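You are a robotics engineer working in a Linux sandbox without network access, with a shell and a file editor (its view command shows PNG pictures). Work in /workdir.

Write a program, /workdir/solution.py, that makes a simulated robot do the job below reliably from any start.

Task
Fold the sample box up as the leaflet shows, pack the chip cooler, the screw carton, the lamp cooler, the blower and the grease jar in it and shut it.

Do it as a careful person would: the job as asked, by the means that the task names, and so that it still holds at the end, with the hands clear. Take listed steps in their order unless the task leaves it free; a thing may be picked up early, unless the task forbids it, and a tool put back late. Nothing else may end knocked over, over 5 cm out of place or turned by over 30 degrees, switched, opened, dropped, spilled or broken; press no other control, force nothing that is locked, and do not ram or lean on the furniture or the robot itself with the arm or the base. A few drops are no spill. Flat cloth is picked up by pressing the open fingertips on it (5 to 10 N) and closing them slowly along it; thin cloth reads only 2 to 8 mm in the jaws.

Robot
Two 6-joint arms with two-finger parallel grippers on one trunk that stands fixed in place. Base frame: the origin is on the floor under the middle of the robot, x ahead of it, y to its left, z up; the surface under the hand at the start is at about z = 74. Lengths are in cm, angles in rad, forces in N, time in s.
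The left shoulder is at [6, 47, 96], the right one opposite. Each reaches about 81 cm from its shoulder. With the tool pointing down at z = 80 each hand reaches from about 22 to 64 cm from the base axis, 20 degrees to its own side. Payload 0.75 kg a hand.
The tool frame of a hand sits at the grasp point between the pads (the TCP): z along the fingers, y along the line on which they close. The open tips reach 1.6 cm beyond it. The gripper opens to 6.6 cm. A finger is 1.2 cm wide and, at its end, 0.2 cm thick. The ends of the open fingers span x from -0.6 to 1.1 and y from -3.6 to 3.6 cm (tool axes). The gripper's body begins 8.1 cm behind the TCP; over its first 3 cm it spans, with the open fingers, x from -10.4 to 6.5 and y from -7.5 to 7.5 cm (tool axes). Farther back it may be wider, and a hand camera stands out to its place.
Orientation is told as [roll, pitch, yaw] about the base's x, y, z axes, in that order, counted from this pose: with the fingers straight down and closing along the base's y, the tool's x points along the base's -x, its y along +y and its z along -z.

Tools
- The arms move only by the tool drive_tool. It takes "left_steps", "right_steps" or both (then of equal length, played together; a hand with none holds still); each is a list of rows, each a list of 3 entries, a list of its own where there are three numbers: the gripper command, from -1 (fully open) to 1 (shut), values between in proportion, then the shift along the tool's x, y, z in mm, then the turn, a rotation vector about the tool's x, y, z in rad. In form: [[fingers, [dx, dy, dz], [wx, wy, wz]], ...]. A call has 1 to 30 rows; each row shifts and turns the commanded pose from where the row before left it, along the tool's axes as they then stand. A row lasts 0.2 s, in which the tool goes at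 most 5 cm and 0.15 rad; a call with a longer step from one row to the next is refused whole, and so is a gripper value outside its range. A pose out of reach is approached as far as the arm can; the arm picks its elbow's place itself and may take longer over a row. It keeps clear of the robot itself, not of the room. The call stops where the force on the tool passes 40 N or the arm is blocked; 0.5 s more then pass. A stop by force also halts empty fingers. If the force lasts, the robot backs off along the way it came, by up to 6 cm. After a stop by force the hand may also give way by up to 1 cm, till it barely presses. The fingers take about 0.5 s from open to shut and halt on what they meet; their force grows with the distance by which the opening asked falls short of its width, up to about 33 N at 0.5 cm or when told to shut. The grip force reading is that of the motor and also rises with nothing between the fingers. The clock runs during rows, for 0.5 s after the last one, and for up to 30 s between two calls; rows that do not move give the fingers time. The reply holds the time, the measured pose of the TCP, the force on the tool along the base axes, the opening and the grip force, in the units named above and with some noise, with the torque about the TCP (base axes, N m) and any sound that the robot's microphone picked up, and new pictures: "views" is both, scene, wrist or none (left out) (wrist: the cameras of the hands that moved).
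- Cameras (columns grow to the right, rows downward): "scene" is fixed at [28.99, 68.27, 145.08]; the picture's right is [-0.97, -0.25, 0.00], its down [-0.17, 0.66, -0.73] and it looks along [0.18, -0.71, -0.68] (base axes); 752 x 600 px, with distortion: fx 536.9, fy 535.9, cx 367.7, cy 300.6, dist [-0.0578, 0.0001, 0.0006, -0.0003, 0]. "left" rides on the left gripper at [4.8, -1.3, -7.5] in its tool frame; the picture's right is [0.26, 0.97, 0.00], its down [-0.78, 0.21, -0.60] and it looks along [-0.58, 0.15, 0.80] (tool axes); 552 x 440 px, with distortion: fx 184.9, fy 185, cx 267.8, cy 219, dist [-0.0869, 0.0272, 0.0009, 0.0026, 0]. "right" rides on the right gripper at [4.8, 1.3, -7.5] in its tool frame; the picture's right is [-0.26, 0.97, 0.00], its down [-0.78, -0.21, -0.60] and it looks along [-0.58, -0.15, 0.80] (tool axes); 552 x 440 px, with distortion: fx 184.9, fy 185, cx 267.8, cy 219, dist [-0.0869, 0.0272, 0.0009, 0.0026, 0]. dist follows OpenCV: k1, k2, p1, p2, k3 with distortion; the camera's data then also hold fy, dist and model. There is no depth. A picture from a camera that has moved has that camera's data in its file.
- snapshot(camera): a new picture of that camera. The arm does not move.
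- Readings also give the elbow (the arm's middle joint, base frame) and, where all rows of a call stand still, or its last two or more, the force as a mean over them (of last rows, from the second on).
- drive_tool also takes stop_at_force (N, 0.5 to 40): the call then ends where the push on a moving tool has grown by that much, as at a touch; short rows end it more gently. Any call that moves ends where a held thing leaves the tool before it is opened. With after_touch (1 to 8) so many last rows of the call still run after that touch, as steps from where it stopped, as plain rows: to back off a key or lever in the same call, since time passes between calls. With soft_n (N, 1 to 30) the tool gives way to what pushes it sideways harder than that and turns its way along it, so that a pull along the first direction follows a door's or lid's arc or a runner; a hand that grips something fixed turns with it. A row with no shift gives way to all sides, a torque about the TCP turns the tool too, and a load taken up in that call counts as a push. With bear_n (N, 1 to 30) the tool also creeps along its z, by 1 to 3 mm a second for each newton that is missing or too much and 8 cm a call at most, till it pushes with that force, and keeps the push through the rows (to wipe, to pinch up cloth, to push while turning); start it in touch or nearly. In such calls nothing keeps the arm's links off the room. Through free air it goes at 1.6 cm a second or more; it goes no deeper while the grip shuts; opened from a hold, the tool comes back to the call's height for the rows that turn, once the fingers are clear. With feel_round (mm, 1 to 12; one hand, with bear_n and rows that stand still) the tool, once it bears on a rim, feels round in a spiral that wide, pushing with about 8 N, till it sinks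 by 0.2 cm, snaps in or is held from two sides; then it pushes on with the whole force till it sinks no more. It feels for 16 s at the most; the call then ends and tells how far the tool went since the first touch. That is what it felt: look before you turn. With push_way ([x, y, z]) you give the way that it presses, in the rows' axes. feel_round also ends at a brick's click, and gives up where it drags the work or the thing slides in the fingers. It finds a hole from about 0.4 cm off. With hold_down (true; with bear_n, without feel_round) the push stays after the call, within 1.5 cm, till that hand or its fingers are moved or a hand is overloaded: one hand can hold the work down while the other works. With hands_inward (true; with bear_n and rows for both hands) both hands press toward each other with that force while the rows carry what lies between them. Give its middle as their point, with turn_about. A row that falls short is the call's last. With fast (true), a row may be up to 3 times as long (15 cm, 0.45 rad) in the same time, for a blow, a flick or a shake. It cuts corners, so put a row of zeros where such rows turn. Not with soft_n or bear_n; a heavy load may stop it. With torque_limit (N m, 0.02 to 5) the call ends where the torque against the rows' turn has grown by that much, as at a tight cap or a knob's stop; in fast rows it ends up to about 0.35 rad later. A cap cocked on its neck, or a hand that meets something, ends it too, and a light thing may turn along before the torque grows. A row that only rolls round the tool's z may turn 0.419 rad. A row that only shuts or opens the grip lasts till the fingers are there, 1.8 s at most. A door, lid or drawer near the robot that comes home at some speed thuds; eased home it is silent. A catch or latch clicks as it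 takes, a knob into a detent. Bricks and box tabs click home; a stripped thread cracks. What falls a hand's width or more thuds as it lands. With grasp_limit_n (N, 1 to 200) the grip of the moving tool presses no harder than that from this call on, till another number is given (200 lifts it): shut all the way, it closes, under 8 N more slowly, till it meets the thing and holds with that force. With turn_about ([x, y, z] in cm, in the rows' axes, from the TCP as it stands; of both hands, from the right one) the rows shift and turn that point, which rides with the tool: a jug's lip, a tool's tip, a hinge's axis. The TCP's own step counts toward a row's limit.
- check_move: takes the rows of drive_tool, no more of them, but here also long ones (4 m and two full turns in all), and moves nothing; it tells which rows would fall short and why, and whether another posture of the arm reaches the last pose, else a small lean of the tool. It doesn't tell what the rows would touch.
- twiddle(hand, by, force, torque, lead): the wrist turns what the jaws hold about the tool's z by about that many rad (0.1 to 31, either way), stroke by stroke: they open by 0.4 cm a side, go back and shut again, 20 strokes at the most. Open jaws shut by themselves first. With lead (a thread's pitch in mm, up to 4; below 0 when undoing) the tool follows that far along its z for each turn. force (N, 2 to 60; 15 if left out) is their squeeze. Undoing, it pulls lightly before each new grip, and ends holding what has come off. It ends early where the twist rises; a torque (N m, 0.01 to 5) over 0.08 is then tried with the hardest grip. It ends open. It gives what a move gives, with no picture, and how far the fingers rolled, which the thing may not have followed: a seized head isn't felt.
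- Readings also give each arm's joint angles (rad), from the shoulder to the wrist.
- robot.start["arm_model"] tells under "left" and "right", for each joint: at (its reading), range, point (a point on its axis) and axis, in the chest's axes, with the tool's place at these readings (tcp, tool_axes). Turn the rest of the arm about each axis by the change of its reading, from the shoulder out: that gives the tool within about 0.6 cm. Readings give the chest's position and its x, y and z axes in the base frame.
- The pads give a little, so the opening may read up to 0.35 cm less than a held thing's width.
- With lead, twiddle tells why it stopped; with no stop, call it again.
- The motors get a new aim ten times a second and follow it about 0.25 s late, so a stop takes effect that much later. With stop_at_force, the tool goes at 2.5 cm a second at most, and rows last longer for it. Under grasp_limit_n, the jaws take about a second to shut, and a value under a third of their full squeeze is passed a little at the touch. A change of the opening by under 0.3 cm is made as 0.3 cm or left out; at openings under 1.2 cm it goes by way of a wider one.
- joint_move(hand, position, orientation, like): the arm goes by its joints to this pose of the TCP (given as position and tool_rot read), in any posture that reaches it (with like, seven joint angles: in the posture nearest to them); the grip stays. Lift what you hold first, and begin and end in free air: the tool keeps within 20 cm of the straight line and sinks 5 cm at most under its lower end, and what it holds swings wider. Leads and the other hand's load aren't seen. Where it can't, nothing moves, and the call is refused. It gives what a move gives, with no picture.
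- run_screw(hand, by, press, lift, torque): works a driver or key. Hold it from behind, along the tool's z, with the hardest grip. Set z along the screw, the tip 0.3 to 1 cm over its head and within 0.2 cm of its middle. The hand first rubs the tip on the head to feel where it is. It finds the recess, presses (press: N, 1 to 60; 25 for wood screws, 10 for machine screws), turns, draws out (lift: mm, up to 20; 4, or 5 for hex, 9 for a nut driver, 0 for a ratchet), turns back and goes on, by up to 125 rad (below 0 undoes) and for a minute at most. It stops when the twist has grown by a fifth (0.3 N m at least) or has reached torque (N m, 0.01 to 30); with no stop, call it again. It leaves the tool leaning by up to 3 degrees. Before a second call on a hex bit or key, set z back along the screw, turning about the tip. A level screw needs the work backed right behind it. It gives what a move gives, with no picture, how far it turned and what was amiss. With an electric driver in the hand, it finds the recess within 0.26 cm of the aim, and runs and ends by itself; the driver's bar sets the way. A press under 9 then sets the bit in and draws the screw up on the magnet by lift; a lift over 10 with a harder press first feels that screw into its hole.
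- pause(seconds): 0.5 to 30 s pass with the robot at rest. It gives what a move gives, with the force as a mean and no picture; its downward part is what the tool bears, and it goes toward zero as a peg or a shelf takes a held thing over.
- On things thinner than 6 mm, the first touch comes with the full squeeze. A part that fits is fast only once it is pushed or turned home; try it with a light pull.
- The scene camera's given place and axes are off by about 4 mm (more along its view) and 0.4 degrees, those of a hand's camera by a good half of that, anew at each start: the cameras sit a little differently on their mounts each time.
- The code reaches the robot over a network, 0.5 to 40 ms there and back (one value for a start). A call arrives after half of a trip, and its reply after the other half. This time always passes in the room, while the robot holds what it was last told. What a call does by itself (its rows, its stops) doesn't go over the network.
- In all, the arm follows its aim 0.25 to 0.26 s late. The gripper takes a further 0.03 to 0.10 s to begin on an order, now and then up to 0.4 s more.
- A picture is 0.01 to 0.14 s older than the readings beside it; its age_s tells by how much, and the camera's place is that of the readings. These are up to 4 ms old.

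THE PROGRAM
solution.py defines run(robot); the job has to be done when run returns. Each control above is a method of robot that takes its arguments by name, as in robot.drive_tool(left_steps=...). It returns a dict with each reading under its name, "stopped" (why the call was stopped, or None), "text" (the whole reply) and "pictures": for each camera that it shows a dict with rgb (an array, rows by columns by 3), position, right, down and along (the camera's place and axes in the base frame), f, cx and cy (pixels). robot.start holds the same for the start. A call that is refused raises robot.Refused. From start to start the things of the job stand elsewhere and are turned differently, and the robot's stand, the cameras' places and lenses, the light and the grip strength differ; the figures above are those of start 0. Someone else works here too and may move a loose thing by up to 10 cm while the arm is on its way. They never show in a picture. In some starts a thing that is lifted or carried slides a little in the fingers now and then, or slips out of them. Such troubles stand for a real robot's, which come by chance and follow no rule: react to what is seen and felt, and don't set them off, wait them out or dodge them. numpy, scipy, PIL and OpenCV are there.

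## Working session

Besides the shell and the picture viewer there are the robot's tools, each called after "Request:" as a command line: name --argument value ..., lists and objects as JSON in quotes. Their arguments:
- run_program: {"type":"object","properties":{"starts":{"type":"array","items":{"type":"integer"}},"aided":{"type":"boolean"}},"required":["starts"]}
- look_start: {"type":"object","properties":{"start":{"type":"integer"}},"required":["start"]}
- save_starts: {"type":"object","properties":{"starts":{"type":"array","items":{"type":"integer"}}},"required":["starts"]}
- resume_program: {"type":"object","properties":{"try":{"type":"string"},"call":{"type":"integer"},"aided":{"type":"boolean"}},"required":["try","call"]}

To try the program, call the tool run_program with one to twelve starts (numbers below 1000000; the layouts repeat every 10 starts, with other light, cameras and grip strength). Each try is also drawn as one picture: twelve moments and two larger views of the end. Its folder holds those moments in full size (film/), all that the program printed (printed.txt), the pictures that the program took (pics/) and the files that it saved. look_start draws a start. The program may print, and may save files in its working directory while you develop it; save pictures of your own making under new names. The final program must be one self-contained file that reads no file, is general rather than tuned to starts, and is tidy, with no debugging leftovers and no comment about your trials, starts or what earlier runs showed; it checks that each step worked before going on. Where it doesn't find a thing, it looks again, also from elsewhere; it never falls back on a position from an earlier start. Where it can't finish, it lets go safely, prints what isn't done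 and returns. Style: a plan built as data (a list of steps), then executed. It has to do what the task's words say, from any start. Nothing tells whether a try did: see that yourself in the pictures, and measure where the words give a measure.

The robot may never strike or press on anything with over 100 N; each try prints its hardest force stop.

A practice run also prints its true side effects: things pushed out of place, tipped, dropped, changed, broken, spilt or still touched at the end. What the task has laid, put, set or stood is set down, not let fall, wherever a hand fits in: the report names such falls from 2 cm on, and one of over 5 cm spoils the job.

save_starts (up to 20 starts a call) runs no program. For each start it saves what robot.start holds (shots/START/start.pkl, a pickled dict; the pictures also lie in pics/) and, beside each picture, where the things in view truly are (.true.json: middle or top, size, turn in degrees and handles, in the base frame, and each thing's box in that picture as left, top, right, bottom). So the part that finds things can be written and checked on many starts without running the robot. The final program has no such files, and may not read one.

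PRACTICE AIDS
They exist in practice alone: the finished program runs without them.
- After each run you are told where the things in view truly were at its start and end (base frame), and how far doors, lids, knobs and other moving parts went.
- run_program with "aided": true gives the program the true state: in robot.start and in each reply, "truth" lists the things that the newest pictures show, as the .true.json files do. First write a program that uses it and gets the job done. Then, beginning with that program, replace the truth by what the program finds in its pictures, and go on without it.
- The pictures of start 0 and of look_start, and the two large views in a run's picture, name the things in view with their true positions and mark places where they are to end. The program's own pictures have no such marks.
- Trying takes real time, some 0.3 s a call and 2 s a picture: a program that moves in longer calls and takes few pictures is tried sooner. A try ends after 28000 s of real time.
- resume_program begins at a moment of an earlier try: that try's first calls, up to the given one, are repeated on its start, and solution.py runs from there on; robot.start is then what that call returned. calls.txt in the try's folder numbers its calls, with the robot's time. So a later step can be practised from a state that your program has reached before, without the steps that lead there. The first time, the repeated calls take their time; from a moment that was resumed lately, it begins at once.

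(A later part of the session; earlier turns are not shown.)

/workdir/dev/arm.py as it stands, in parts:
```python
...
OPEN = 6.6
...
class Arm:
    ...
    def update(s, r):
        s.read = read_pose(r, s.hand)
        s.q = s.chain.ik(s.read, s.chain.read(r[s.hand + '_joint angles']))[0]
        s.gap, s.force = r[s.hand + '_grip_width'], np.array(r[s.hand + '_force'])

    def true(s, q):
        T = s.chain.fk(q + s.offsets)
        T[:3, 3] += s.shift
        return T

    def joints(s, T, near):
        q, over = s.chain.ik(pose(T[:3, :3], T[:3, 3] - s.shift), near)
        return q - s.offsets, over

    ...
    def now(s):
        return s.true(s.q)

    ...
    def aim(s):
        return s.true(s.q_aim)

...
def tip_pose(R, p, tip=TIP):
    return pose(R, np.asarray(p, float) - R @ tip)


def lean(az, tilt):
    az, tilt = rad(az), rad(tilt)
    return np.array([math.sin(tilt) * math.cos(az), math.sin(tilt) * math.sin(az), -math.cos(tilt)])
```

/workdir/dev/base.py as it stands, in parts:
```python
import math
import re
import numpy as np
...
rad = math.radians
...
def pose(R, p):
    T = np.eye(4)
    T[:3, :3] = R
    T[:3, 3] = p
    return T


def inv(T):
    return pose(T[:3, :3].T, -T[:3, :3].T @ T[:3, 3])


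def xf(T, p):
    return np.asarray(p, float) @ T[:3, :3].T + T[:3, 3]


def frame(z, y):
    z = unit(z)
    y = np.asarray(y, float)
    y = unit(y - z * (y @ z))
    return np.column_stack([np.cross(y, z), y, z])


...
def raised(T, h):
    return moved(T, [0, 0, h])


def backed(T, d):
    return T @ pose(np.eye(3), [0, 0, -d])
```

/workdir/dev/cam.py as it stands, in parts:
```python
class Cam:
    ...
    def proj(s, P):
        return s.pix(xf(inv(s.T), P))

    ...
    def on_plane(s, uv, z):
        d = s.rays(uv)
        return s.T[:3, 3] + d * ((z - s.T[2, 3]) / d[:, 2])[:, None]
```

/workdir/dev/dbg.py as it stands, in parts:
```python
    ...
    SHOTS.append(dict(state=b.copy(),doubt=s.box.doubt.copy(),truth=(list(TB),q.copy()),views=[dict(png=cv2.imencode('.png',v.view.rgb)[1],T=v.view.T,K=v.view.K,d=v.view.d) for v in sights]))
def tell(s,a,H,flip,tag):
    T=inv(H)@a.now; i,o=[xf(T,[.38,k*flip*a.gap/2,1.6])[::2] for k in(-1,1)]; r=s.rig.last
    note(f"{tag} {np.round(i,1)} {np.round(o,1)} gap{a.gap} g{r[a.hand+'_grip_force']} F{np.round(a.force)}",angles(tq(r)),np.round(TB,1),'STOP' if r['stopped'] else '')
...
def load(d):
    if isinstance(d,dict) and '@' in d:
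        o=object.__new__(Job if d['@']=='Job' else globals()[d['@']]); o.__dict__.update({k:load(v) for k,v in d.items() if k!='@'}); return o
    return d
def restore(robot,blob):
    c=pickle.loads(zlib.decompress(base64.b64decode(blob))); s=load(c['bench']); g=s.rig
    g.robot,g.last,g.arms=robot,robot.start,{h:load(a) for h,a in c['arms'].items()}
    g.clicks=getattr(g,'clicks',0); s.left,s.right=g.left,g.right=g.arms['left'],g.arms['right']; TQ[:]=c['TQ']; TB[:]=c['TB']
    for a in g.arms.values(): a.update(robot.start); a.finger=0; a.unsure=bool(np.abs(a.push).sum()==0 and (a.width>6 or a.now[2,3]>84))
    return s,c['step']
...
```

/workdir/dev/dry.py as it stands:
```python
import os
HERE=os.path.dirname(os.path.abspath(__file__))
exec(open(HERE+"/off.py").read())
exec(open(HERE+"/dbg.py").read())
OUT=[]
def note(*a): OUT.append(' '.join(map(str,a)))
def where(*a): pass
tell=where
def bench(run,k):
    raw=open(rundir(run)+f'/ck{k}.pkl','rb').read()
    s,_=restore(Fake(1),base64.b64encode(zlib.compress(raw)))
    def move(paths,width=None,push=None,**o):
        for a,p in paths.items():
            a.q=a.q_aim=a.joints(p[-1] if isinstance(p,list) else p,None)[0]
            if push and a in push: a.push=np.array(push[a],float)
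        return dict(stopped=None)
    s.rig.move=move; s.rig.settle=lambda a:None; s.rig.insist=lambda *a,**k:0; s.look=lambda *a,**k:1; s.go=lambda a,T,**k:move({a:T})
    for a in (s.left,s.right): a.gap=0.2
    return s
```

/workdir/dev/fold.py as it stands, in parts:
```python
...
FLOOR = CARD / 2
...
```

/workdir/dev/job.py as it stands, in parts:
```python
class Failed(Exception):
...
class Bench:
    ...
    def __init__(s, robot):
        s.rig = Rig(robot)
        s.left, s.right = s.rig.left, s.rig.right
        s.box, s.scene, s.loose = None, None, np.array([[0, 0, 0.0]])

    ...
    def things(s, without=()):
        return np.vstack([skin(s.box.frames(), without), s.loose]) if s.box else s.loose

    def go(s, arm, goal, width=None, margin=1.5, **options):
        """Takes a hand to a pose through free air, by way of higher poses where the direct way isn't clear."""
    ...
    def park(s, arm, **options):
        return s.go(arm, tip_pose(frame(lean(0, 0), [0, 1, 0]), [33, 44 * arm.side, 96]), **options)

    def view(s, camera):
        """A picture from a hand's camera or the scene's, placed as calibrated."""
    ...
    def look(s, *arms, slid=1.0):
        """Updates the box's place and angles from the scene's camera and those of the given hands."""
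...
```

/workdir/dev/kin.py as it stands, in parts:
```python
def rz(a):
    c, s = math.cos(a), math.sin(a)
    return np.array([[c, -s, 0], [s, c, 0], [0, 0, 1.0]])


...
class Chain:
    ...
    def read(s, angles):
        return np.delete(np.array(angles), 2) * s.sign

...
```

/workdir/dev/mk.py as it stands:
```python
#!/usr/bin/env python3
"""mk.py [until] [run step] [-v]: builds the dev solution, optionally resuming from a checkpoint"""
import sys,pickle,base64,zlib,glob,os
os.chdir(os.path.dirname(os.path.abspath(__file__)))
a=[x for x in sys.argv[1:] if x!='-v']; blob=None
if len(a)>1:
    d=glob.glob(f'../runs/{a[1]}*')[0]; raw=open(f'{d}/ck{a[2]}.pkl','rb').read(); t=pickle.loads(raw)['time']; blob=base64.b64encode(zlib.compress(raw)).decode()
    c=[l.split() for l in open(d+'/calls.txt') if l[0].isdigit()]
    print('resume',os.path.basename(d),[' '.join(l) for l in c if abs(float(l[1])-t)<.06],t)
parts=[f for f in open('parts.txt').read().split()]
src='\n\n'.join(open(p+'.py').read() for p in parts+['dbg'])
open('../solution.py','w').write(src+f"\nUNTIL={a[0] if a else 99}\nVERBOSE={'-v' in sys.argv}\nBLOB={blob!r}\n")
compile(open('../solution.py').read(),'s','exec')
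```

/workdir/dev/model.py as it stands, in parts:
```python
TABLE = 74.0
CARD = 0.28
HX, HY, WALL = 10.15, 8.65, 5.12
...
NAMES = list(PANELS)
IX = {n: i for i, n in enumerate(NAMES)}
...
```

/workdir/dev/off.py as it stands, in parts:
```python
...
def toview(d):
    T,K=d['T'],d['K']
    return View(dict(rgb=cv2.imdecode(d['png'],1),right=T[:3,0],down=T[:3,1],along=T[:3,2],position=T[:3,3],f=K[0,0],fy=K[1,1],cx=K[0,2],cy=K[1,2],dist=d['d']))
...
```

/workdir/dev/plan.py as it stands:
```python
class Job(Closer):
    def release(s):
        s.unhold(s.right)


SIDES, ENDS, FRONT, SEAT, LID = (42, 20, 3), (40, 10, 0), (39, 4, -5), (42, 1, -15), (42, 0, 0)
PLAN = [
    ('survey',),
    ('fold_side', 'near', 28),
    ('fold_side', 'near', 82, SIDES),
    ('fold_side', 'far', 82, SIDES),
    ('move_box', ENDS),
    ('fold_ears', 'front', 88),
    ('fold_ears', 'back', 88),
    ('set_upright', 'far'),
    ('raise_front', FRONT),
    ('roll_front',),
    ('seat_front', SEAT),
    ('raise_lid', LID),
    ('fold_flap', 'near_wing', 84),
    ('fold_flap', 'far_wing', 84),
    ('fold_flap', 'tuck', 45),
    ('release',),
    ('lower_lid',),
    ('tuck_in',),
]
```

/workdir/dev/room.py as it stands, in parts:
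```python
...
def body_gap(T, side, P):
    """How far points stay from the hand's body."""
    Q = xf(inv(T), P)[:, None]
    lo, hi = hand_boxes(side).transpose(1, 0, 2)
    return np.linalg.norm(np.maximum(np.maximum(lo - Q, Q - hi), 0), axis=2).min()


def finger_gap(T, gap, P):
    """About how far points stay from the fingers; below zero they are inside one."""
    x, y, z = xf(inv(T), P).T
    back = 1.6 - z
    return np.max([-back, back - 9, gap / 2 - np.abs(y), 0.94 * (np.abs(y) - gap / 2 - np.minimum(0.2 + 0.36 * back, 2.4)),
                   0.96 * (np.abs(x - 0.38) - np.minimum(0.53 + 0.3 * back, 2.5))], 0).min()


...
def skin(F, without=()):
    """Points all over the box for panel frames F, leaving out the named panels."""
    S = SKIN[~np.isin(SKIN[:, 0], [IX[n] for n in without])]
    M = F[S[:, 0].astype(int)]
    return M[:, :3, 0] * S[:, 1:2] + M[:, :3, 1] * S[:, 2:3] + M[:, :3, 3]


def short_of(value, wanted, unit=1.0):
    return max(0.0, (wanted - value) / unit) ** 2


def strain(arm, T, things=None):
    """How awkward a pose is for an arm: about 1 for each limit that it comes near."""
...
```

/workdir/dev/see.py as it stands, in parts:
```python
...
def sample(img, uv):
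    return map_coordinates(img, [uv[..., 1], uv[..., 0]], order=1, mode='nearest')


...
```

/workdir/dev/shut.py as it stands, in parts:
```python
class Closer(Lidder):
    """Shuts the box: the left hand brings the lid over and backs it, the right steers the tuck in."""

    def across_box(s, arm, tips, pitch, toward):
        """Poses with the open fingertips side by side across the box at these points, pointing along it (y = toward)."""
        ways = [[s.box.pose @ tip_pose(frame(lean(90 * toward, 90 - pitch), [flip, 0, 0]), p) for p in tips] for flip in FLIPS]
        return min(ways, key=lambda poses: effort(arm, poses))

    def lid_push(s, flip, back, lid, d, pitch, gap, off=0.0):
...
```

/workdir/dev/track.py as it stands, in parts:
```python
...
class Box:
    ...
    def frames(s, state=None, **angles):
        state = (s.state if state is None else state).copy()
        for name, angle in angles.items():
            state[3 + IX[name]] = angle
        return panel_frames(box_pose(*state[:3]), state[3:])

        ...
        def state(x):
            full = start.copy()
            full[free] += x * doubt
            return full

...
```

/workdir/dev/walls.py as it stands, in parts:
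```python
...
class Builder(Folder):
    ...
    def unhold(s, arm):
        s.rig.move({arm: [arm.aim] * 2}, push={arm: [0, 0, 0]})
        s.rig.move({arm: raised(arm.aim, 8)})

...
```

View /tmp/m.png

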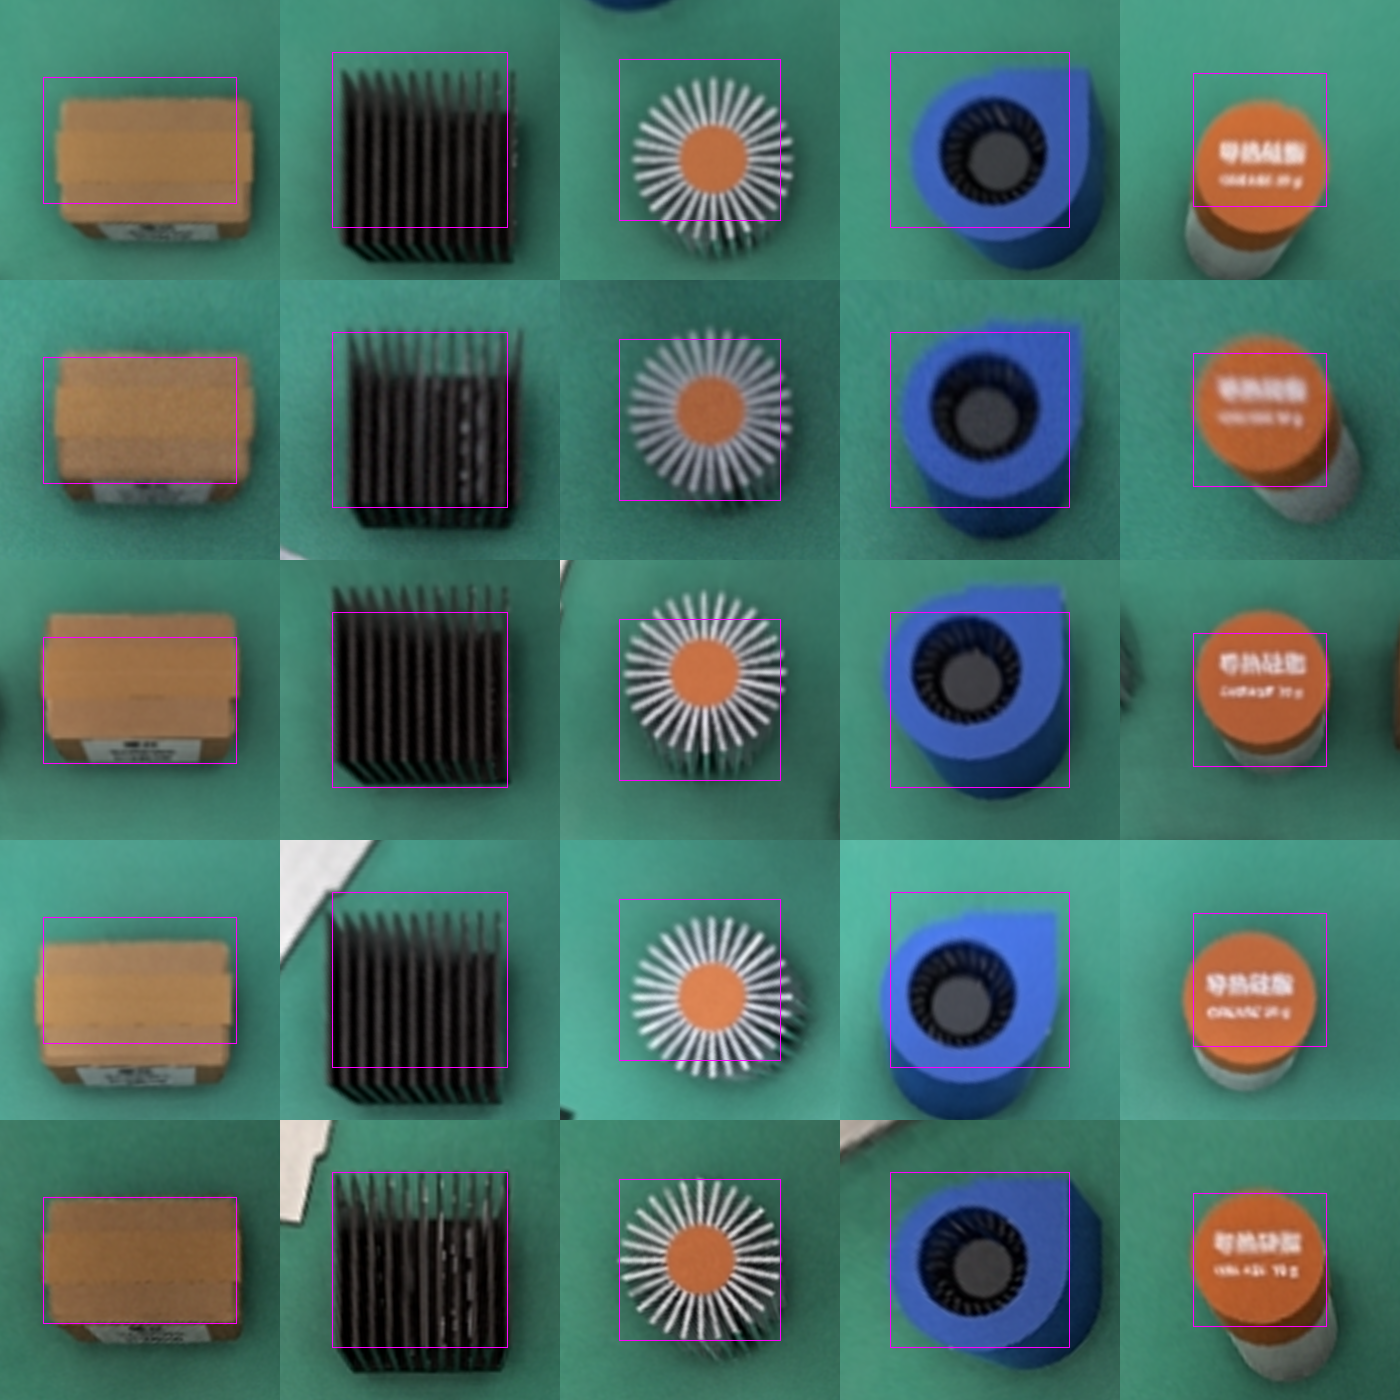

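```bash
cd /workdir/dev; cat > /tmp/a.py <<'E'
import sys; sys.path.insert(0,'/workdir/dev')
from off import *
from collections import defaultdict
S=defaultdict(list)
for k in (0,2,3,4,5,6,7,8,9,11):
    D=pickle.load(open(f'/workdir/runs/075_start{k}/items.pkl','rb'))
    for d in [D[0]]+D[3:8]:
        v=toview(d)
        for n in ('screw carton','chip cooler','lamp cooler','blower','grease jar'):
            if d['tag'] not in('scene',n): continue
            if n not in d['truth']: print('missing',k,n); continue
            t=d['truth'][n]; c=np.array(t['centre']); c[2]=t['foot_top_z'][1]
            r={'lamp cooler':.6,'blower':2,'grease jar':1.2}.get(n,1.2); a=np.linspace(0,6.28,30)
            px=np.array([sample(v.rgb[...,j].astype(float),v.proj(c+r*np.c_[np.cos(a),np.sin(a),0*a])) for j in range(3)]).T
            if n in('lamp cooler','grease jar'): px=px[np.argsort(px[:,1]/px[:,0])[:12]]
            S[n,d['tag']=='scene'].append(np.median(px,0))
            c[2]=74; S['table',d['tag']=='scene'].append(np.median([sample(v.rgb[...,j].astype(float),v.proj(c+4.5*np.c_[np.cos(a),np.sin(a),0*a])) for j in range(3)],1))
for key,V in sorted(S.items()):
    V=np.array(V); print(key,'min',V.min(0),'max',V.max(0),'g/r',np.percentile(V[:,1]/V[:,0],[0,50,100]),'b/g',np.percentile(V[:,2]/V[:,1],[0,50,100]))
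E
python3 /tmp/a.py
```

```text
('blower', False) min [23.4  49.02 93.22] max [ 70.26 112.05 204.31] g/r [1.5  1.56 2.09] b/g [1.52 1.85 1.97]
('blower', True) min [ 56.52  92.68 140.64] max [ 78.   127.02 217.3 ] g/r [1.6  1.65 1.74] b/g [1.41 1.81 1.86]
('chip cooler', False) min [15.22 12.56 11.87] max [39.9  40.45 38.31] g/r [0.82 0.91 1.01] b/g [0.89 0.95 1.04]
('chip cooler', True) min [16.83 16.19 15.64] max [43.41 41.5  41.96] g/r [0.91 0.95 0.96] b/g [0.88 0.97 1.03]
('grease jar', False) min [160.15  82.6   39.97] max [193.68 111.18  68.08] g/r [0.5  0.53 0.57] b/g [0.48 0.54 0.61]
('grease jar', True) min [66.75 66.17 54.45] max [235.1  142.25  77.47] g/r [0.54 0.58 0.99] b/g [0.48 0.55 1.01]
('lamp cooler', False) min [166.95  96.19  55.94] max [219.2  130.84  82.35] g/r [0.55 0.58 0.6 ] b/g [0.58 0.6  0.63]
('lamp cooler', True) min [141.69  87.17  59.16] max [222.9  135.84  86.97] g/r [0.59 0.61 0.64] b/g [0.6  0.63 0.68]
('screw carton', False) min [126.16  90.94  58.41] max [165.29 125.28  86.77] g/r [0.72 0.75 0.77] b/g [0.63 0.66 0.69]
('screw carton', True) min [170.28 130.11  80.77] max [210.5  166.57 113.24] g/r [0.74 0.78 0.8 ] b/g [0.55 0.67 0.69]
('table', False) min [52.01 95.6  81.71] max [ 75.34 152.67 138.53] g/r [1.76 1.95 2.14] b/g [0.81 0.85 1.11]
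('table', True) min [59.49 71.1  73.19] max [ 82.6  169.33 150.26] g/r [1.03 2.08 2.19] b/g [0.79 0.86 1.03]
```

```bash
cd /workdir/dev; cat > goods.py <<'E'
def ring(r, count=20):
    a = np.arange(count) * 2 * math.pi / count
    return r * np.c_[np.cos(a), np.sin(a)]


def oblong(a, b):
    corners = np.array([[a, b], [-a, b], [-a, -b], [a, -b]]) / 2
    return np.vstack([np.linspace(p, q, 5, endpoint=False) for p, q in zip(corners, np.roll(corners, -1, 0))])


def prism(outline, low, high):
    return np.vstack([np.c_[outline, np.full(len(outline), z)] for z in (low, high)])


# foot: its outline; patch: the part that has the colour; period: after which turn it looks the same (0: round);
# across: the ways in which the jaws may close on it; force: how hard they may
Good = namedtuple('Good', 'foot height colour patch period across force')
SCROLL = np.vstack([ring(2.46)[5:] + [-0.04, -0.04], [[2.5, 0], [2.55, 1.2], [2.55, 2.5], [1.2, 2.5]]])
ANY_WAY = tuple(range(0, 180, 20))
GOODS = {
    'chip cooler': Good(oblong(5, 5), 2.5, 'black', prism(oblong(4.9, 4.9), 0, 2.3), 90, (0, 90), 18),
    'screw carton': Good(oblong(5.5, 3.6), 2.2, 'tan', prism(oblong(5.5, 3.6), 0.3, 2.2), 180, (90,), 10),
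    'lamp cooler': Good(ring(2.3), 2.4, 'orange', prism(ring(1.0), 2.4, 2.4), 0, ANY_WAY, 16),
    'blower': Good(SCROLL, 2.0, 'blue', prism(SCROLL, 0, 2.0), 360, (0, 90, 112, 135, 158), 12),
    'grease jar': Good(ring(1.9), 2.8, 'orange', prism(ring(1.9), 2.1, 2.8), 0, ANY_WAY, 12),
}


def good_pose(place):
    return pose(rz(rad(place[3])), place[:3])


def good_points(name, place):
    good = GOODS[name]
    return xf(good_pose(place), np.vstack([prism(good.foot, 0.8, good.height), prism(good.foot[::3] / 2, good.height, good.height)]))


def patches(view, colour):
    """The outlines of the picture's patches of a colour."""
    r, g, b = cv2.GaussianBlur(view.rgb.astype(np.float32), (0, 0), 0.8).transpose(2, 0, 1) + 1
    warm = (b < 0.84 * g) & (r > 55)
    mask = {'black': (view.light < 62) & (view.green < 0.6), 'blue': (b > 1.22 * g) & (b > r + 25),
            'orange': warm & (g < 0.69 * r), 'tan': warm & (g >= 0.66 * r) & (g < 0.96 * r)}[colour].astype(np.uint8)
    for how in (cv2.MORPH_CLOSE, cv2.MORPH_OPEN) if colour == 'black' else (cv2.MORPH_OPEN,):
        mask = cv2.morphologyEx(mask, how, np.ones((3, 3), np.uint8))
    return [c[:, 0] for c in cv2.findContours(mask, cv2.RETR_EXTERNAL, cv2.CHAIN_APPROX_NONE)[0] if len(c) > 10]


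def hull(uv):
    return cv2.convexHull(np.asarray(uv, np.float32))


def overlap(A, B):
    """What two convex outlines share, as a part of what they cover together."""
    both = max(0.0, cv2.intersectConvexConvex(A, B)[0])
    return both / (cv2.contourArea(A) + cv2.contourArea(B) - both + 1e-6)


def fit_good(view, good, contour, floor):
    """The place (x, y, z, yaw) at which a thing best explains a patch, and how well it does."""
    seen = hull((contour[:, None] + 0.4 * ring(1, 4)).reshape(-1, 2))
    x, y, _ = view.on_plane([contour.mean(0)], TABLE + good.patch[:, 2].mean())[0]

    def worth(p):
        return overlap(seen, hull(view.proj(xf(good_pose([p[0], p[1], floor(p[:2]), p[2]]), good.patch))))
    if not (26 < x < 78 and abs(y) < 60) or worth([x, y, 0]) < 0.3:
        return None, 0.0
    fits = []
    for yaw in range(0, max(1, good.period), 45):
        p = np.array([x, y, yaw], float)
        for size in (0.4, 0.2, 0.1, 0.05):
            for step in np.diag([1, 1, 20.0])[:3 if good.period else 2] * size:
                p = max((p + k * step for k in (0, -1, 1, -2, 2)), key=worth)
        fits.append((worth(p), p))
    quality, (x, y, yaw) = max(fits, key=lambda f: f[0])
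    return np.array([x, y, floor((x, y)), yaw]), quality * (cv2.contourArea(contour) / cv2.contourArea(hull(contour))) ** 0.3


def find_good(view, name, floor):
    """Where a picture shows a thing and how well that fits; floor tells the height of the ground at a spot."""
    fits = [fit_good(view, GOODS[name], contour, floor) for contour in patches(view, GOODS[name].colour)]
    return max(fits + [(None, 0.0)], key=lambda f: f[1])
E
sed -i 's/^import re$/import re\nfrom collections import namedtuple/' base.py
echo "base kin cam model arm see track goods room job fold walls lid shut plan" > parts.txt
cat > an18.py <<'E'
from off import *
for k in (0,2,3,4,5,6,7,8,9,11):
    D=pickle.load(open(f'/workdir/runs/075_start{k}/items.pkl','rb')); truth={}
    for d in D: truth.update(d['truth'])
    V=[toview(d) for d in D]; t0=time.time(); line=[]; E=[]
    for i,n in enumerate(GOODS):
        t=truth[n]; out=[]; g=GOODS[n]
        for d,v in zip(D,V):
            p,q=find_good(v,n,lambda p:TABLE)
            if p is None: continue
            e=p[:2]-t['centre'][:2]; dy=(p[3]-t['yaw']+g.period/2)%g.period-g.period/2 if g.period else 0
            if np.linalg.norm(e)>2:
                if q>.55: out.append(f'!{q:.2f}')
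            elif d['tag']==n or d is D[0]: out.append(f'{q:.2f}({e[0]:.1f},{e[1]:.1f},{dy:.0f})')
        line.append(n[:2]+' '+' '.join(out))
    print(k,' | '.join(line),f'{(time.time()-t0)/45:.2f}s')
E
python3 an18.py
```

```text
0 ch 0.86(-0.2,-0.5,-2) 0.88(-0.4,-0.3,-1) | sc 0.78(-0.2,-0.7,12) 0.90(-0.5,-0.4,-1) | la 0.85(-0.5,-0.4,0) | bl 0.96(-0.2,-0.4,0) 0.97(-0.5,-0.4,0) | gr 0.52(-0.0,-0.2,0) 0.92(-0.7,-0.4,0) 0.02s
2 ch 0.88(0.4,-0.1,-7) 0.84(0.3,-0.0,0) | sc 0.71(0.4,-0.5,21) 0.90(0.4,0.1,-1) | la 0.85(0.4,0.1,0) | bl 0.96(0.3,-0.2,-2) 0.96(0.3,0.1,0) | gr 0.59(0.5,0.2,0) 0.89(0.4,0.1,0) 0.01s
3 ch 0.80(-0.1,-0.4,0) 0.84(0.3,-0.4,-2) | sc 0.85(0.4,-0.2,-1) 0.88(0.4,-0.3,0) | la 0.68(0.4,-0.2,0) 0.83(0.4,-0.3,0) | bl 0.96(0.3,-0.2,-2) 0.95(0.4,-0.2,-9) | gr 0.84(0.3,-0.3,0) 0.01s
4 ch 0.89(0.5,-0.0,6) 0.92(0.5,0.2,1) | sc 0.81(0.6,-0.2,-1) 0.89(0.6,0.0,0) | la 0.37(0.5,-0.1,0) 0.88(0.4,0.2,0) | bl 0.93(0.5,0.2,-4) 0.96(0.5,0.2,-3) | gr 0.62(0.5,0.2,0) 0.95(0.5,0.1,0) 0.01s
5 ch 0.91(0.8,-0.1,5) !0.69 0.90(0.8,0.0,0) | sc 0.69(1.1,-1.6,6) 0.89(0.9,0.0,1) | la 0.35(0.9,-0.1,0) 0.88(0.8,0.2,0) | bl 0.95(0.7,0.1,-1) !0.60 0.96(0.8,0.3,-1) | gr 0.80(0.8,-0.3,0) 0.94(0.7,-0.0,0) 0.01s
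6 ch 0.83(0.2,0.0,5) 0.91(0.2,-0.1,-1) | sc 0.81(0.1,-0.2,-5) 0.91(0.3,-0.2,-1) | la 0.67(0.2,-0.1,0) 0.87(0.2,-0.1,0) | bl 0.96(0.2,-0.2,0) 0.95(0.3,-0.1,-2) | gr 0.78(0.1,-0.2,0) 0.90(0.2,-0.2,0) 0.01s
7 ch 0.90(0.3,-0.1,7) 0.94(0.4,0.1,-2) | sc 0.77(0.4,-0.3,13) 0.90(0.5,-0.1,-1) | la 0.89(0.4,0.1,0) | bl 0.95(0.3,-0.2,1) 0.97(0.4,0.0,1) | gr 0.50(0.3,-0.1,0) 0.96(0.4,0.1,0) 0.01s
8 ch 0.76(-0.6,0.2,7) 0.87(-0.5,0.1,-1) | sc 0.84(-0.2,0.1,-1) 0.89(-0.5,0.1,0) | la 0.57(-0.3,0.1,0) 0.81(-0.5,0.1,0) | bl 0.94(-0.4,0.2,-5) 0.96(-0.6,0.1,0) | gr 0.55(-0.7,0.1,0) 0.91(-0.5,0.2,0) 0.01s
9 ch 0.82(0.1,0.0,5) 0.91(0.1,-0.1,-2) | sc 0.86(0.1,-0.2,-1) 0.88(0.2,-0.3,1) | la 0.66(0.1,-0.2,0) 0.88(0.1,-0.3,0) | bl 0.96(0.2,-0.3,-1) 0.96(0.1,-0.4,-1) | gr 0.88(0.0,-0.2,0) 0.94(0.1,-0.3,0) 0.01s
11 ch 0.82(-0.3,-0.2,1) 0.85(0.0,-0.1,0) | sc 0.87(0.1,-0.0,3) 0.91(0.1,-0.1,0) | la 0.67(0.1,0.2,0) 0.90(0.0,-0.0,0) | bl 0.95(0.0,0.2,0) 0.97(-0.1,0.1,1) | gr 0.78(0.2,0.1,0) 0.95(-0.0,0.0,0) 0.01s
```

```bash
cd /workdir/dev; python3 - <<'E'
import re
s=open('goods.py').read()
a=s.index('def patches'); b=s.index('def hull')
s=s[:a]+'''def patches(view, colour):
    """The outlines of the picture's patches of a colour; blur makes warm ones pale, so they are cut at several levels."""
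    r, g, b = cv2.GaussianBlur(view.rgb.astype(np.float32), (0, 0), 0.6).transpose(2, 0, 1) + 1
    warmth, kernel = (r - g) / (r + g) * (b < 0.9 * g) * (r > 55), np.ones((3, 3), np.uint8)
    dark = cv2.morphologyEx(np.uint8((view.light < 62) & (view.green < 0.6)), cv2.MORPH_CLOSE, kernel)
    masks = {'black': [dark], 'blue': [(b > 1.22 * g) & (b > r + 40)], 'orange': [warmth > level for level in (0.04, 0.11, 0.18)],
             'tan': [warmth > 0.03, (warmth > 0.03) & (cv2.dilate(warmth, kernel, iterations=2) < 0.2)]}[colour]
    least, most = {'orange': (0.185, 1), 'tan': (0.07, 0.185)}.get(colour, (-1, 1))
    for mask in masks:
        for outline in cv2.findContours(cv2.morphologyEx(np.uint8(mask), cv2.MORPH_OPEN, kernel), cv2.RETR_EXTERNAL, cv2.CHAIN_APPROX_NONE)[0]:
            if len(outline) > 10:
                inside = cv2.drawContours(np.zeros(mask.shape, np.uint8), [outline], 0, 1, -1) > 0
                if least < np.percentile(warmth[inside], 85) < most:
                    yield outline[:, 0]


'''+s[b:]
open('goods.py','w').write(s)
E
cat > an18.py <<'E'
from off import *
from collections import defaultdict
Q=defaultdict(list)
for k in (0,2,3,4,5,6,7,8,9,11):
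    D=pickle.load(open(f'/workdir/runs/075_start{k}/items.pkl','rb')); truth={}
    for d in D: truth.update(d['truth'])
    V=[toview(d) for d in D]
    for i,n in enumerate(GOODS):
        t=truth[n]; g=GOODS[n]; ref=find_good([v for d,v in zip(D,V) if d['tag']==n][0],n,lambda p:TABLE)[0]
        for j,(d,v) in enumerate(zip(D,V)):
            fits=[f for f in (fit_good(v,g,c,lambda p:TABLE) for c in patches(v,g.colour)) if f[1]>0]
            good=[f for f in fits if np.linalg.norm(f[0][:2]-ref[:2])<2]; p,q=max(good,key=lambda f:f[1]) if good else (ref,0)
            for f in fits:
                if np.linalg.norm(f[0][:2]-ref[:2])>=2 and f[1]>.55: print('false',k,j,n,f[0],round(f[1],2),'true',round(q,2))
            Q[n,'close' if d['tag']==n else d['tag'] if d['tag'] in('scene','over') else 'other'].append((q,np.linalg.norm(p[:2]-ref[:2])*(q>.7)))
for key,v in sorted(Q.items()):
    v=np.array(v); print(key,np.percentile(v[:,0],[0,10,25,50,100]),'maxerr',v[:,1].max().round(2))
E
python3 an18.py
```

```text
false 0 2 screw carton [ 39.94 -31.16  74.    81.  ] 0.58 true 0
false 0 2 screw carton [ 39.94 -31.16  74.    81.  ] 0.58 true 0
false 4 0 chip cooler [34.91 35.37 74.   55.  ] 0.58 true 0.89
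false 4 8 chip cooler [34.95 35.02 74.   56.  ] 0.58 true 0.89
false 5 0 chip cooler [35.11 34.66 74.   53.  ] 0.6 true 0.91
false 5 8 chip cooler [35.29 34.44 74.   53.  ] 0.6 true 0.91
false 5 0 screw carton [ 50.42 -36.1   74.    99.  ] 0.58 true 0
false 5 8 screw carton [ 50.45 -36.32  74.    99.  ] 0.56 true 0
false 7 1 lamp cooler [ 65.75 -30.69  74.     0.  ] 0.56 true 0.9
false 11 8 chip cooler [ 49.17 -58.26  74.    -7.  ] 0.6 true 0.82
false 11 1 lamp cooler [ 58.36 -36.16  74.     0.  ] 0.56 true 0.91
('blower', 'close') [0.94 0.95 0.95 0.97 0.97] maxerr 0.0
('blower', 'other') [0.   0.   0.78 0.95 0.97] maxerr 0.31
('blower', 'over') [0.   0.   0.69 0.93 0.97] maxerr 0.81
('blower', 'scene') [0.94 0.94 0.95 0.95 0.96] maxerr 0.34
('chip cooler', 'close') [0.84 0.84 0.85 0.89 0.94] maxerr 0.0
('chip cooler', 'other') [0.   0.   0.   0.   0.96] maxerr 0.25
('chip cooler', 'over') [0.   0.   0.   0.44 0.9 ] maxerr 0.95
('chip cooler', 'scene') [0.76 0.8  0.82 0.84 0.91] maxerr 0.42
('grease jar', 'close') [0.95 0.95 0.95 0.96 0.97] maxerr 0.0
('grease jar', 'other') [0.   0.   0.29 0.9  0.97] maxerr 0.24
('grease jar', 'over') [0.39 0.65 0.94 0.96 0.97] maxerr 0.22
('grease jar', 'scene') [0.   0.72 0.87 0.9  0.97] maxerr 0.53
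('lamp cooler', 'close') [0.92 0.94 0.94 0.95 0.96] maxerr 0.0
('lamp cooler', 'other') [0.   0.   0.   0.76 0.96] maxerr 0.36
('lamp cooler', 'over') [0.   0.81 0.91 0.92 0.95] maxerr 0.16
('lamp cooler', 'scene') [0.81 0.82 0.84 0.91 0.95] maxerr 0.23
('screw carton', 'close') [0.88 0.88 0.89 0.89 0.91] maxerr 0.0
('screw carton', 'other') [0.   0.   0.   0.   0.93] maxerr 0.82
('screw carton', 'over') [0.   0.   0.68 0.9  0.95] maxerr 1.58
('screw carton', 'scene') [0.   0.63 0.76 0.8  0.87] maxerr 0.48
```

```bash
cd /workdir/dev; cat > pack.py <<'E'
SLOTS = {'chip cooler': (5.3, 3.9), 'screw carton': (-5.2, 4.3), 'lamp cooler': (5.4, -3.0), 'blower': (-5.3, -2.8), 'grease jar': (0.0, 0.3)}
HOLD_LOW, HOLD_HIGH = np.array([-8.2, -5.7]), np.array([8.2, 6.8])
PAD, CARRY = np.array([0.38, 0.0, 0.9]), 7.5


def grips(name, tilt):
    """The ways of holding a thing with the hand at this tilt, as tool poses in the thing's frame."""
    return [tip_pose(frame(lean(a + 90, tilt), lean(a, 90)), [0, 0, 1.2], PAD) for across in GOODS[name].across for a in (across, across + 180)]


def width_in(name, G):
    return np.ptp(GOODS[name].foot @ G[:2, 1])


class Packer(Lidder):
    """Puts the things into the open box with the right hand."""

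    def jutting(s, name, place):
        """How far a thing at this place reaches beyond the part of the floor that the lid's flaps leave free."""
        P = xf(inv(s.box.pose), good_points(name, place))[:, :2]
        return max((HOLD_LOW - P).max(), (P - HOLD_HIGH).max())

    def is_packed(s, name):
        return name in s.goods and s.jutting(name, s.goods[name]) < 0.7

    def free_places(s, name):
        """The places in the box, turned every way, that lie nearest a thing's slot and leave room round it."""
        others = s.things([n for n in NAMES if n != 'front'] + [name])
        spots = sorted(np.mgrid[-6:6.1:1.5, -3.5:4.6:1].reshape(2, -1).T, key=lambda p: np.linalg.norm(p - SLOTS[name]))
        for spot in [SLOTS[name]] + spots:
            places = [np.r_[xf(s.box.pose, [*spot, FLOOR]), s.box.state[2] + yaw] for yaw in range(0, 360, 15)]
            places = [p for p in places if s.jutting(name, p) < 0.25 and cdist(good_points(name, p)[:, :2], others[:, :2]).min() > 0.7]
            if places:
                return places
        raise Failed(f'there is no room for the {name}')

    def choose_grip(s, name, goals):
        """How to hold a thing and at which of the goals to set it down."""
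        arm, start, things = s.right, good_pose(s.goods[name]), s.things(['base', name])

        def cost(T, opening):
            near = things[np.linalg.norm(things - T[:3, 3], axis=1) < 22]
            near = np.vstack([near, things[:1]])
            return strain(arm, T, near) + strain(arm, raised(T, CARRY)) + short_of(finger_gap(T, opening, near), 0.9, 0.3)
        options = []
        for tilt in (-36, -27, -18, -9, 0, 9, 18, 27, 36):
            for taking, G in sorted(((cost(start @ G, min(OPEN, width_in(name, G) + 2)), G) for G in grips(name, tilt)), key=lambda o: o[0])[:3]:
                roll = arm.joints(start @ G, None)[0][5]
                for goal in goals:
                    T = good_pose(goal) @ G
                    turn = abs(arm.joints(T, None)[0][5] - roll)
                    options.append((taking + cost(T, width_in(name, G) + 0.9) + (tilt / 40) ** 2 + 0.1 * turn ** 2 + 50 * (turn > 2.2), G, goal, tilt, taking))
        best = min(options, key=lambda o: o[0])
        note('grip', name, round(best[0], 1), 'take', round(best[4], 1), 'tilt', best[3], 'across', round(math.degrees(math.atan2(best[1][1, 1], best[1][0, 1]))), np.round(best[2], 1))
        return best[1:3]

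    def pick(s, name, G):
        """Takes a thing up, looking on the way down that it still lies where it was; returns whether it is held."""
        arm, width, first = s.right, width_in(name, G), s.goods[name]
        s.go(arm, backed(good_pose(first) @ G, 7), width=min(OPEN, width + 2), rest=1, grasp_limit_n=200)
        for height in (3.8, 0):
            if name not in s.sight_goods(s.view('right'), [name]):
                del s.goods[name]
            if name not in s.goods or np.any(np.abs(s.goods[name] - first) > [1.2, 1.2, 1, 15]):
                note('moved', s.goods.get(name), first)
                return False
            T = good_pose(s.goods[name]) @ G
            r = s.rig.move({arm: backed(T, height)}, speed=1.2, rest=1)
        where(s, arm, 'at')
        if not r['stopped'] and arm.now[2, 3] < T[2, 3] + 0.7:
            s.rig.move({arm: T}, width=0, grasp_limit_n=GOODS[name].force, rest=1)
            where(s, arm, f'gripped {width:.1f}')
            if abs(arm.gap - width + 0.15) < 0.6:
                return True
            s.rig.move({arm: T}, width=min(OPEN, width + 2), grasp_limit_n=200, rest=2)
        s.rig.move({arm: backed(T, 7)})
        return False

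    def put(s, name, G, goal):
        """Carries the held thing over the wall and sets it down; where it slips out, it is left to be found again."""
        arm, T, width = s.right, good_pose(goal) @ G, s.right.gap
        del s.goods[name]
        for poses, speed in (([raised(arm.aim, CARRY)], 1.5), ([raised(T, CARRY)], 2.0), ([raised(T, 1.0)], 1.2), ([raised(T, -0.1)], 0.4)):
            r = s.rig.move({arm: poses}, speed=speed, rest=1, laden=True)
            where(s, arm, 'carry')
            if r['stopped'] or arm.gap < width - 1:
                break
        s.rig.move({arm: arm.aim}, width=min(OPEN, width + 1.1), grasp_limit_n=200, rest=2)
        s.rig.move({arm: raised(arm.aim, max(0, T[2, 3] + CARRY - arm.aim[2, 3]))}, speed=1.5)

    def pack(s, name):
        """Packs one thing, and sees that it lies well inside the box."""
        for attempt in range(8):
            s.search(name)
            if s.is_packed(name):
                return
            s.look(slid=1.0)
            G, goal = s.choose_grip(name, s.free_places(name))
            if s.pick(name, G):
                s.put(name, G, goal)
        raise Failed(f'the {name} is not in the box')
E
python3 - <<'E'
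s=open('job.py').read()
s=s.replace("s.box, s.scene, s.loose = None, None, np.array([[0, 0, 0.0]])","s.box, s.scene, s.goods = None, None, {}")
s=s.replace("""        return np.vstack([skin(s.box.frames(), without), s.loose]) if s.box else s.loose
""",'''        """Points on the box and the loose things, without the named panels and things."""
        box = [skin(s.box.frames(), without)] if s.box else []
        return np.vstack([[[0, 0, 0]]] + box + [good_points(n, place) for n, place in s.goods.items() if n not in without])
''')
s+='''
    def floor(s, spot):
        x, y, _ = xf(inv(s.box.pose), [*spot, TABLE])
        return TABLE + CARD * (abs(x) < HX and abs(y) < HY)

    def sight_goods(s, view, names=GOODS):
        """Takes over the places of the things that a picture shows well, and returns their names."""
        found = []
        for name in names:
            (place, quality), period = find_good(view, name, s.floor), GOODS[name].period
            if quality > 0.7:
                before = s.goods.get(name, place)[3]
                place[3] = before + (period and (place[3] - before + period / 2) % period - period / 2)
                s.goods[name] = place
                found.append(name)
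            spotted(s, view, name, place, quality)
        return found

    def search(s, name):
        """Looks for a thing whose place isn't known, first from where the hand is and then from other places."""
        arm = s.right
        for spot in [None, None] + [(44, -24), (*(s.box.state[:2] - [4, 6]),), (52, -28), (38, -30), (46, -14), (34, -14), (48, -40)]:
            if name in s.goods:
                return
            if spot is not None:
                azimuth = math.degrees(math.atan2(*(spot - arm.chain.S[:2])[::-1]))
                s.go(arm, tip_pose(frame(lean(azimuth, 15), lean(azimuth + 90, 90)), [*spot, TABLE + 15]), rest=1, width=OPEN)
            elif arm.width < OPEN:
                s.rig.move({arm: arm.aim}, width=OPEN, rest=2)
            for camera in ('right', 'scene'):
                s.sight_goods(s.view(camera), [n for n in GOODS if n not in s.goods])
        if name not in s.goods:
            raise Failed(f'the {name} was not found')

    def find_goods(s):
        s.sight_goods(s.view('scene'))
        for name in GOODS:
            s.search(name)
'''
open('job.py','w').write(s)
s=open('room.py').read()
s=s.replace("[IX[n] for n in without]","[IX.get(n, -1) for n in without]")
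open('room.py','w').write(s)
s=open('shut.py').read().replace("class Closer(Lidder)","class Closer(Packer)")
open('shut.py','w').write(s)
s=open('plan.py').read()
s=s.replace("        s.unhold(s.right)\n","        s.unhold(s.right)\n        s.park(s.left)\n")
s=s.replace("    ('release',),\n","    ('release',),\n    ('repark',),\n"+''.join(f"    ('pack', '{n}'),\n" for n in ('chip cooler','screw carton','lamp cooler','blower','grease jar')))
s=s.replace("\n\nSIDES,","\n    def repark(s):\n        s.park(s.left)\n        s.find_goods()\n\n\nSIDES,")
open('plan.py','w').write(s)
s=open('dbg.py').read()
s=s.replace("    g.clicks=getattr","    s.goods=getattr(s,'goods',{})\n    g.clicks=getattr")
s=s.replace("def tell(",'''def spotted(s,view,name,place,quality):
    t=[t for t in s.rig.robot.lasttruth.get('truth',[]) if t['name']==name]
    if SPOT: note('see',view.arm.hand[0] if view.arm else 's',name[:4],f'{quality:.2f}',None if place is None else np.round(place,1),*([np.round(t[0]['centre'],1),t[0]['yaw'],'tilt%s'%t[0].get('tilt')] if t else []))
SPOT=True
def tell(''')
open('dbg.py','w').write(s)
s=open('dry.py').read().replace("tell=where","tell=spotted=where")
open('dry.py','w').write(s)
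E
echo "base kin cam model arm see track goods room job fold walls lid pack shut plan" > parts.txt
cat > /tmp/a.py <<'E'
import sys; sys.path.insert(0,'/workdir/dev')
from dry import *
for place in ((42,-1,0),(41,-2,0),(40,-2,-10)):
  for k in (1,5,7,8,6):
    s=bench('073',16); s.box.state[:3]=place
    T=json.load(open(f'/workdir/shots/{k}/pics/000_scene.true.json')); T=T if isinstance(T,list) else T['things']
    s.goods={t['name']:np.array([*t['centre'][:2],74,t['yaw']]) for t in T if t['name'] in GOODS}
    OUT.clear(); t0=time.time()
    for n in GOODS:
        G,goal=s.choose_grip(n,s.free_places(n)); s.goods[n]=goal
    print(place,k,' | '.join(' '.join(o.split('[')[0].split()[-7:]).replace('take ','').replace('tilt ','t').replace('across ','a') for o in OUT),round(time.time()-t0))
E
python3 /tmp/a.py
```

```text
(42, -1, 0) 1 4.4 0.0 t-36 a-90 | 5.1 0.0 t18 a-90 | 5.7 0.0 t18 a80 | 7.4 3.4 t18 a90 | 1.2 0.0 t-18 a180 4
(42, -1, 0) 5 4.3 0.0 t-36 a-90 | 5.0 0.0 t18 a-90 | 5.7 0.0 t18 a80 | 8.6 6.9 t18 a-22 | 1.2 0.0 t-18 a180 4
(42, -1, 0) 7 4.4 0.0 t-36 a-90 | 5.1 0.0 t18 a-90 | 5.7 0.0 t18 a80 | 4.3 0.3 t18 a90 | 1.4 0.0 t-27 a-140 4
(42, -1, 0) 8 4.3 0.0 t-36 a-90 | 5.1 0.0 t18 a-90 | 7.1 0.0 t-18 a20 | 8.6 6.8 t18 a-22 | 1.1 0.0 t-18 a180 4
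(42, -1, 0) 6 4.4 0.0 t-36 a-90 | 5.1 0.0 t18 a-90 | 6.8 0.0 t18 a60 | 14.9 9.4 t18 a0 | 1.3 0.0 t-18 a180 4
(41, -2, 0) 1 2.9 0.0 t-36 a-90 | 3.8 0.0 t18 a-90 | 4.1 0.0 t18 a80 | 7.4 3.4 t18 a90 | 0.6 0.0 t-18 a180 4
(41, -2, 0) 5 2.8 0.0 t-36 a-90 | 3.7 0.0 t18 a-90 | 4.1 0.0 t18 a80 | 8.7 4.3 t-18 a180 | 2.1 0.0 t-18 a-140 4
(41, -2, 0) 7 2.9 0.0 t-36 a-90 | 3.8 0.0 t18 a-90 | 4.1 0.0 t18 a80 | 4.3 0.3 t18 a90 | 1.4 0.0 t-27 a-140 4
(41, -2, 0) 8 2.8 0.0 t-36 a-90 | 3.8 0.0 t18 a-90 | 5.1 0.0 t-18 a20 | 9.1 6.8 t18 a-22 | 0.5 0.0 t-18 a180 4
(41, -2, 0) 6 2.9 0.0 t-36 a-90 | 3.8 0.0 t18 a-90 | 4.9 0.0 t-18 a-160 | 15.3 9.4 t18 a0 | 0.6 0.0 t-18 a180 4
(40, -2, -10) 1 2.3 0.0 t-36 a-90 | 6.1 0.0 t18 a-90 | 3.4 0.0 t18 a80 | 7.4 3.4 t18 a90 | 0.5 0.0 t-18 a180 4
(40, -2, -10) 5 2.3 0.0 t-36 a-90 | 6.0 0.0 t18 a-90 | 3.4 0.0 t18 a80 | 8.6 4.3 t-18 a180 | 2.1 0.0 t-18 a-140 4
(40, -2, -10) 7 2.3 0.0 t-36 a-90 | 6.1 0.0 t18 a-90 | 3.4 0.0 t18 a80 | 4.3 0.3 t18 a90 | 1.4 0.0 t-27 a-140 4
(40, -2, -10) 8 2.3 0.0 t-36 a-90 | 6.0 0.0 t18 a-90 | 4.0 0.0 t-18 a20 | 10.4 6.8 t18 a-22 | 0.5 0.0 t-18 a180 4
(40, -2, -10) 6 2.3 0.0 t-36 a-90 | 6.1 0.0 t18 a-90 | 3.6 0.0 t-18 a-160 | 16.8 12.4 t-18 a180 | 2.0 0.0 t-18 a-140 4
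```

```bash
cd /workdir/dev; cat > /tmp/a.py <<'E'
import sys; sys.path.insert(0,'/workdir/dev')
from dry import *
import itertools
S={'fb':(5.3,3.9),'nb':(-5.0,3.9),'ff':(5.3,-2.9),'nf':(-5.0,-2.6),'c':(0,.3),'mb':(0,4.3),'mf':(0,-2.6)}
for place,assign in [((41,-2,0),a) for a in (('nf','nb','ff','fb','c'),('nf','ff','nb','fb','c'),('nb','nf','ff','fb','c'),('ff','nf','nb','fb','c'))]+[((40,-3,0),('nf','nb','ff','fb','c')),((39,-2,-12),('nf','nb','ff','fb','c'))]:
  for k in (6,7):
    s=bench('073',16); s.box.state[:3]=place
    SLOTS.update({n:S[a] for n,a in zip(GOODS,assign)})
    T=json.load(open(f'/workdir/shots/{k}/pics/000_scene.true.json')); T=T if isinstance(T,list) else T['things']
    s.goods={t['name']:np.array([*t['centre'][:2],74,t['yaw']]) for t in T if t['name'] in GOODS}
    out=[]
    for n in GOODS:
        OUT.clear(); G,goal=s.choose_grip(n,s.free_places(n)); T0=good_pose(s.goods[n])@G; s.goods[n]=goal; T=good_pose(goal)@G; th=s.things(['base',n]); o=OUT[-1].split()
        out.append(f"{o[3-(n=='blower')]} t{o[o.index('tilt')+1]} r{-s.right.joints(T0,None)[1]:.0f},{-s.right.joints(T,None)[1]:.0f} f{finger_gap(T,width_in(n,G)+.9,th):.1f} b{body_gap(T,-1,th):.1f}")
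    print(place,''.join(assign),k,' | '.join(out))
E
python3 /tmp/a.py
```

```text
(41, -2, 0) nfnbfffbc 6 1.2 t0 r22,8 f0.6 b4.0 | 0.6 t18 r18,9 f0.8 b1.9 | 3.8 t-18 r18,7 f0.4 b2.2 | 11.6 t-36 r6,4 f0.4 b1.7 | 1.6 t18 r14,9 f0.6 b2.2
(41, -2, 0) nfnbfffbc 7 1.2 t0 r19,8 f0.6 b4.0 | 0.6 t18 r26,9 f0.8 b1.9 | 2.1 t-36 r16,8 f0.7 b1.4 | 1.5 t-36 r9,8 f0.7 b1.7 | 3.5 t18 r6,9 f0.6 b2.2
(41, -2, 0) nfffnbfbc 6 1.2 t0 r22,8 f0.6 b4.0 | 3.2 t18 r9,6 f0.6 b2.0 | 0.9 t-27 r19,9 f0.7 b2.5 | 9.3 t-36 r6,6 f0.2 b1.5 | 2.4 t18 r12,7 f0.6 b2.6
(41, -2, 0) nfffnbfbc 7 1.2 t0 r19,8 f0.6 b4.0 | 2.6 t-36 r15,7 f1.4 b1.4 | 0.5 t-27 r10,9 f0.9 b2.5 | 1.2 t-36 r9,8 f0.8 b1.7 | 5.8 t-27 r9,12 f0.2 b1.9
(41, -2, 0) nbnffffbc 6 1.0 t-27 r26,9 f0.7 b2.5 | 0.1 t9 r16,10 f0.9 b3.5 | 3.8 t-18 r18,7 f0.4 b2.2 | 11.7 t-27 r4,5 f0.5 b2.5 | 3.2 t18 r14,6 f0.7 b2.5
(41, -2, 0) nbnffffbc 7 1.0 t-27 r26,9 f0.7 b2.5 | 0.1 t-9 r24,10 f0.9 b3.0 | 2.0 t-36 r16,8 f0.7 b1.5 | 1.5 t-36 r9,8 f0.7 b1.7 | 5.1 t18 r6,6 f0.7 b2.5
(41, -2, 0) ffnfnbfbc 6 10.8 t18 r26,6 f0.0 b2.0 | 0.1 t9 r16,10 f0.9 b3.5 | 0.5 t-27 r19,9 f0.9 b2.5 | 11.7 t-27 r4,5 f0.5 b2.5 | 1.5 t18 r12,7 f0.9 b2.6
(41, -2, 0) ffnfnbfbc 7 10.8 t18 r22,6 f0.0 b2.0 | 0.1 t-9 r24,10 f0.9 b3.0 | 0.5 t-27 r16,9 f0.9 b2.5 | 4.7 t-36 r12,7 f0.4 b1.5 | 2.5 t-27 r9,7 f0.6 b1.5
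(40, -3, 0) nfnbfffbc 6 1.1 t0 r22,10 f0.6 b4.0 | 0.4 t-18 r18,8 f1.1 b3.2 | 2.3 t-27 r9,6 f0.8 b2.4 | 8.7 t-36 r6,5 f0.4 b1.7 | 1.4 t18 r12,8 f0.6 b2.6
(40, -3, 0) nfnbfffbc 7 1.0 t0 r19,10 f0.6 b4.0 | 0.5 t-18 r26,8 f1.1 b3.2 | 2.0 t-36 r19,7 f1.0 b1.6 | 1.2 t-36 r9,9 f0.7 b1.7 | 5.2 t18 r5,8 f0.6 b2.6
(39, -2, -12) nfnbfffbc 6 1.1 t0 r22,9 f0.6 b4.0 | 0.5 t18 r18,9 f0.8 b1.9 | 2.5 t-18 r18,10 f0.4 b2.2 | 4.2 t-36 r6,10 f0.6 b1.7 | 1.6 t18 r14,9 f0.6 b2.2
(39, -2, -12) nfnbfffbc 7 1.1 t0 r19,9 f0.6 b4.0 | 0.6 t18 r26,9 f0.8 b1.9 | 2.4 t18 r12,11 f0.5 b2.7 | 1.3 t-27 r10,8 f0.8 b2.7 | 3.5 t18 r6,9 f0.6 b2.2
```

```bash
cd /workdir/dev; sed -i "s/^SLOTS = .*/SLOTS = {'chip cooler': (-5.0, -2.6), 'screw carton': (-5.0, 3.9), 'lamp cooler': (5.3, -2.9), 'blower': (5.3, 3.9), 'grease jar': (0.3, 0.4)}/" pack.py; sed -i 's/(42, 1, -15), (42, 0, 0)/(42, 1, -15), (41, -1, 0)/' plan.py; ./mk.py 24 073 16
```

```text
resume 073_start1 ['744 1152.2 s drive_tool'] 1152.2
```

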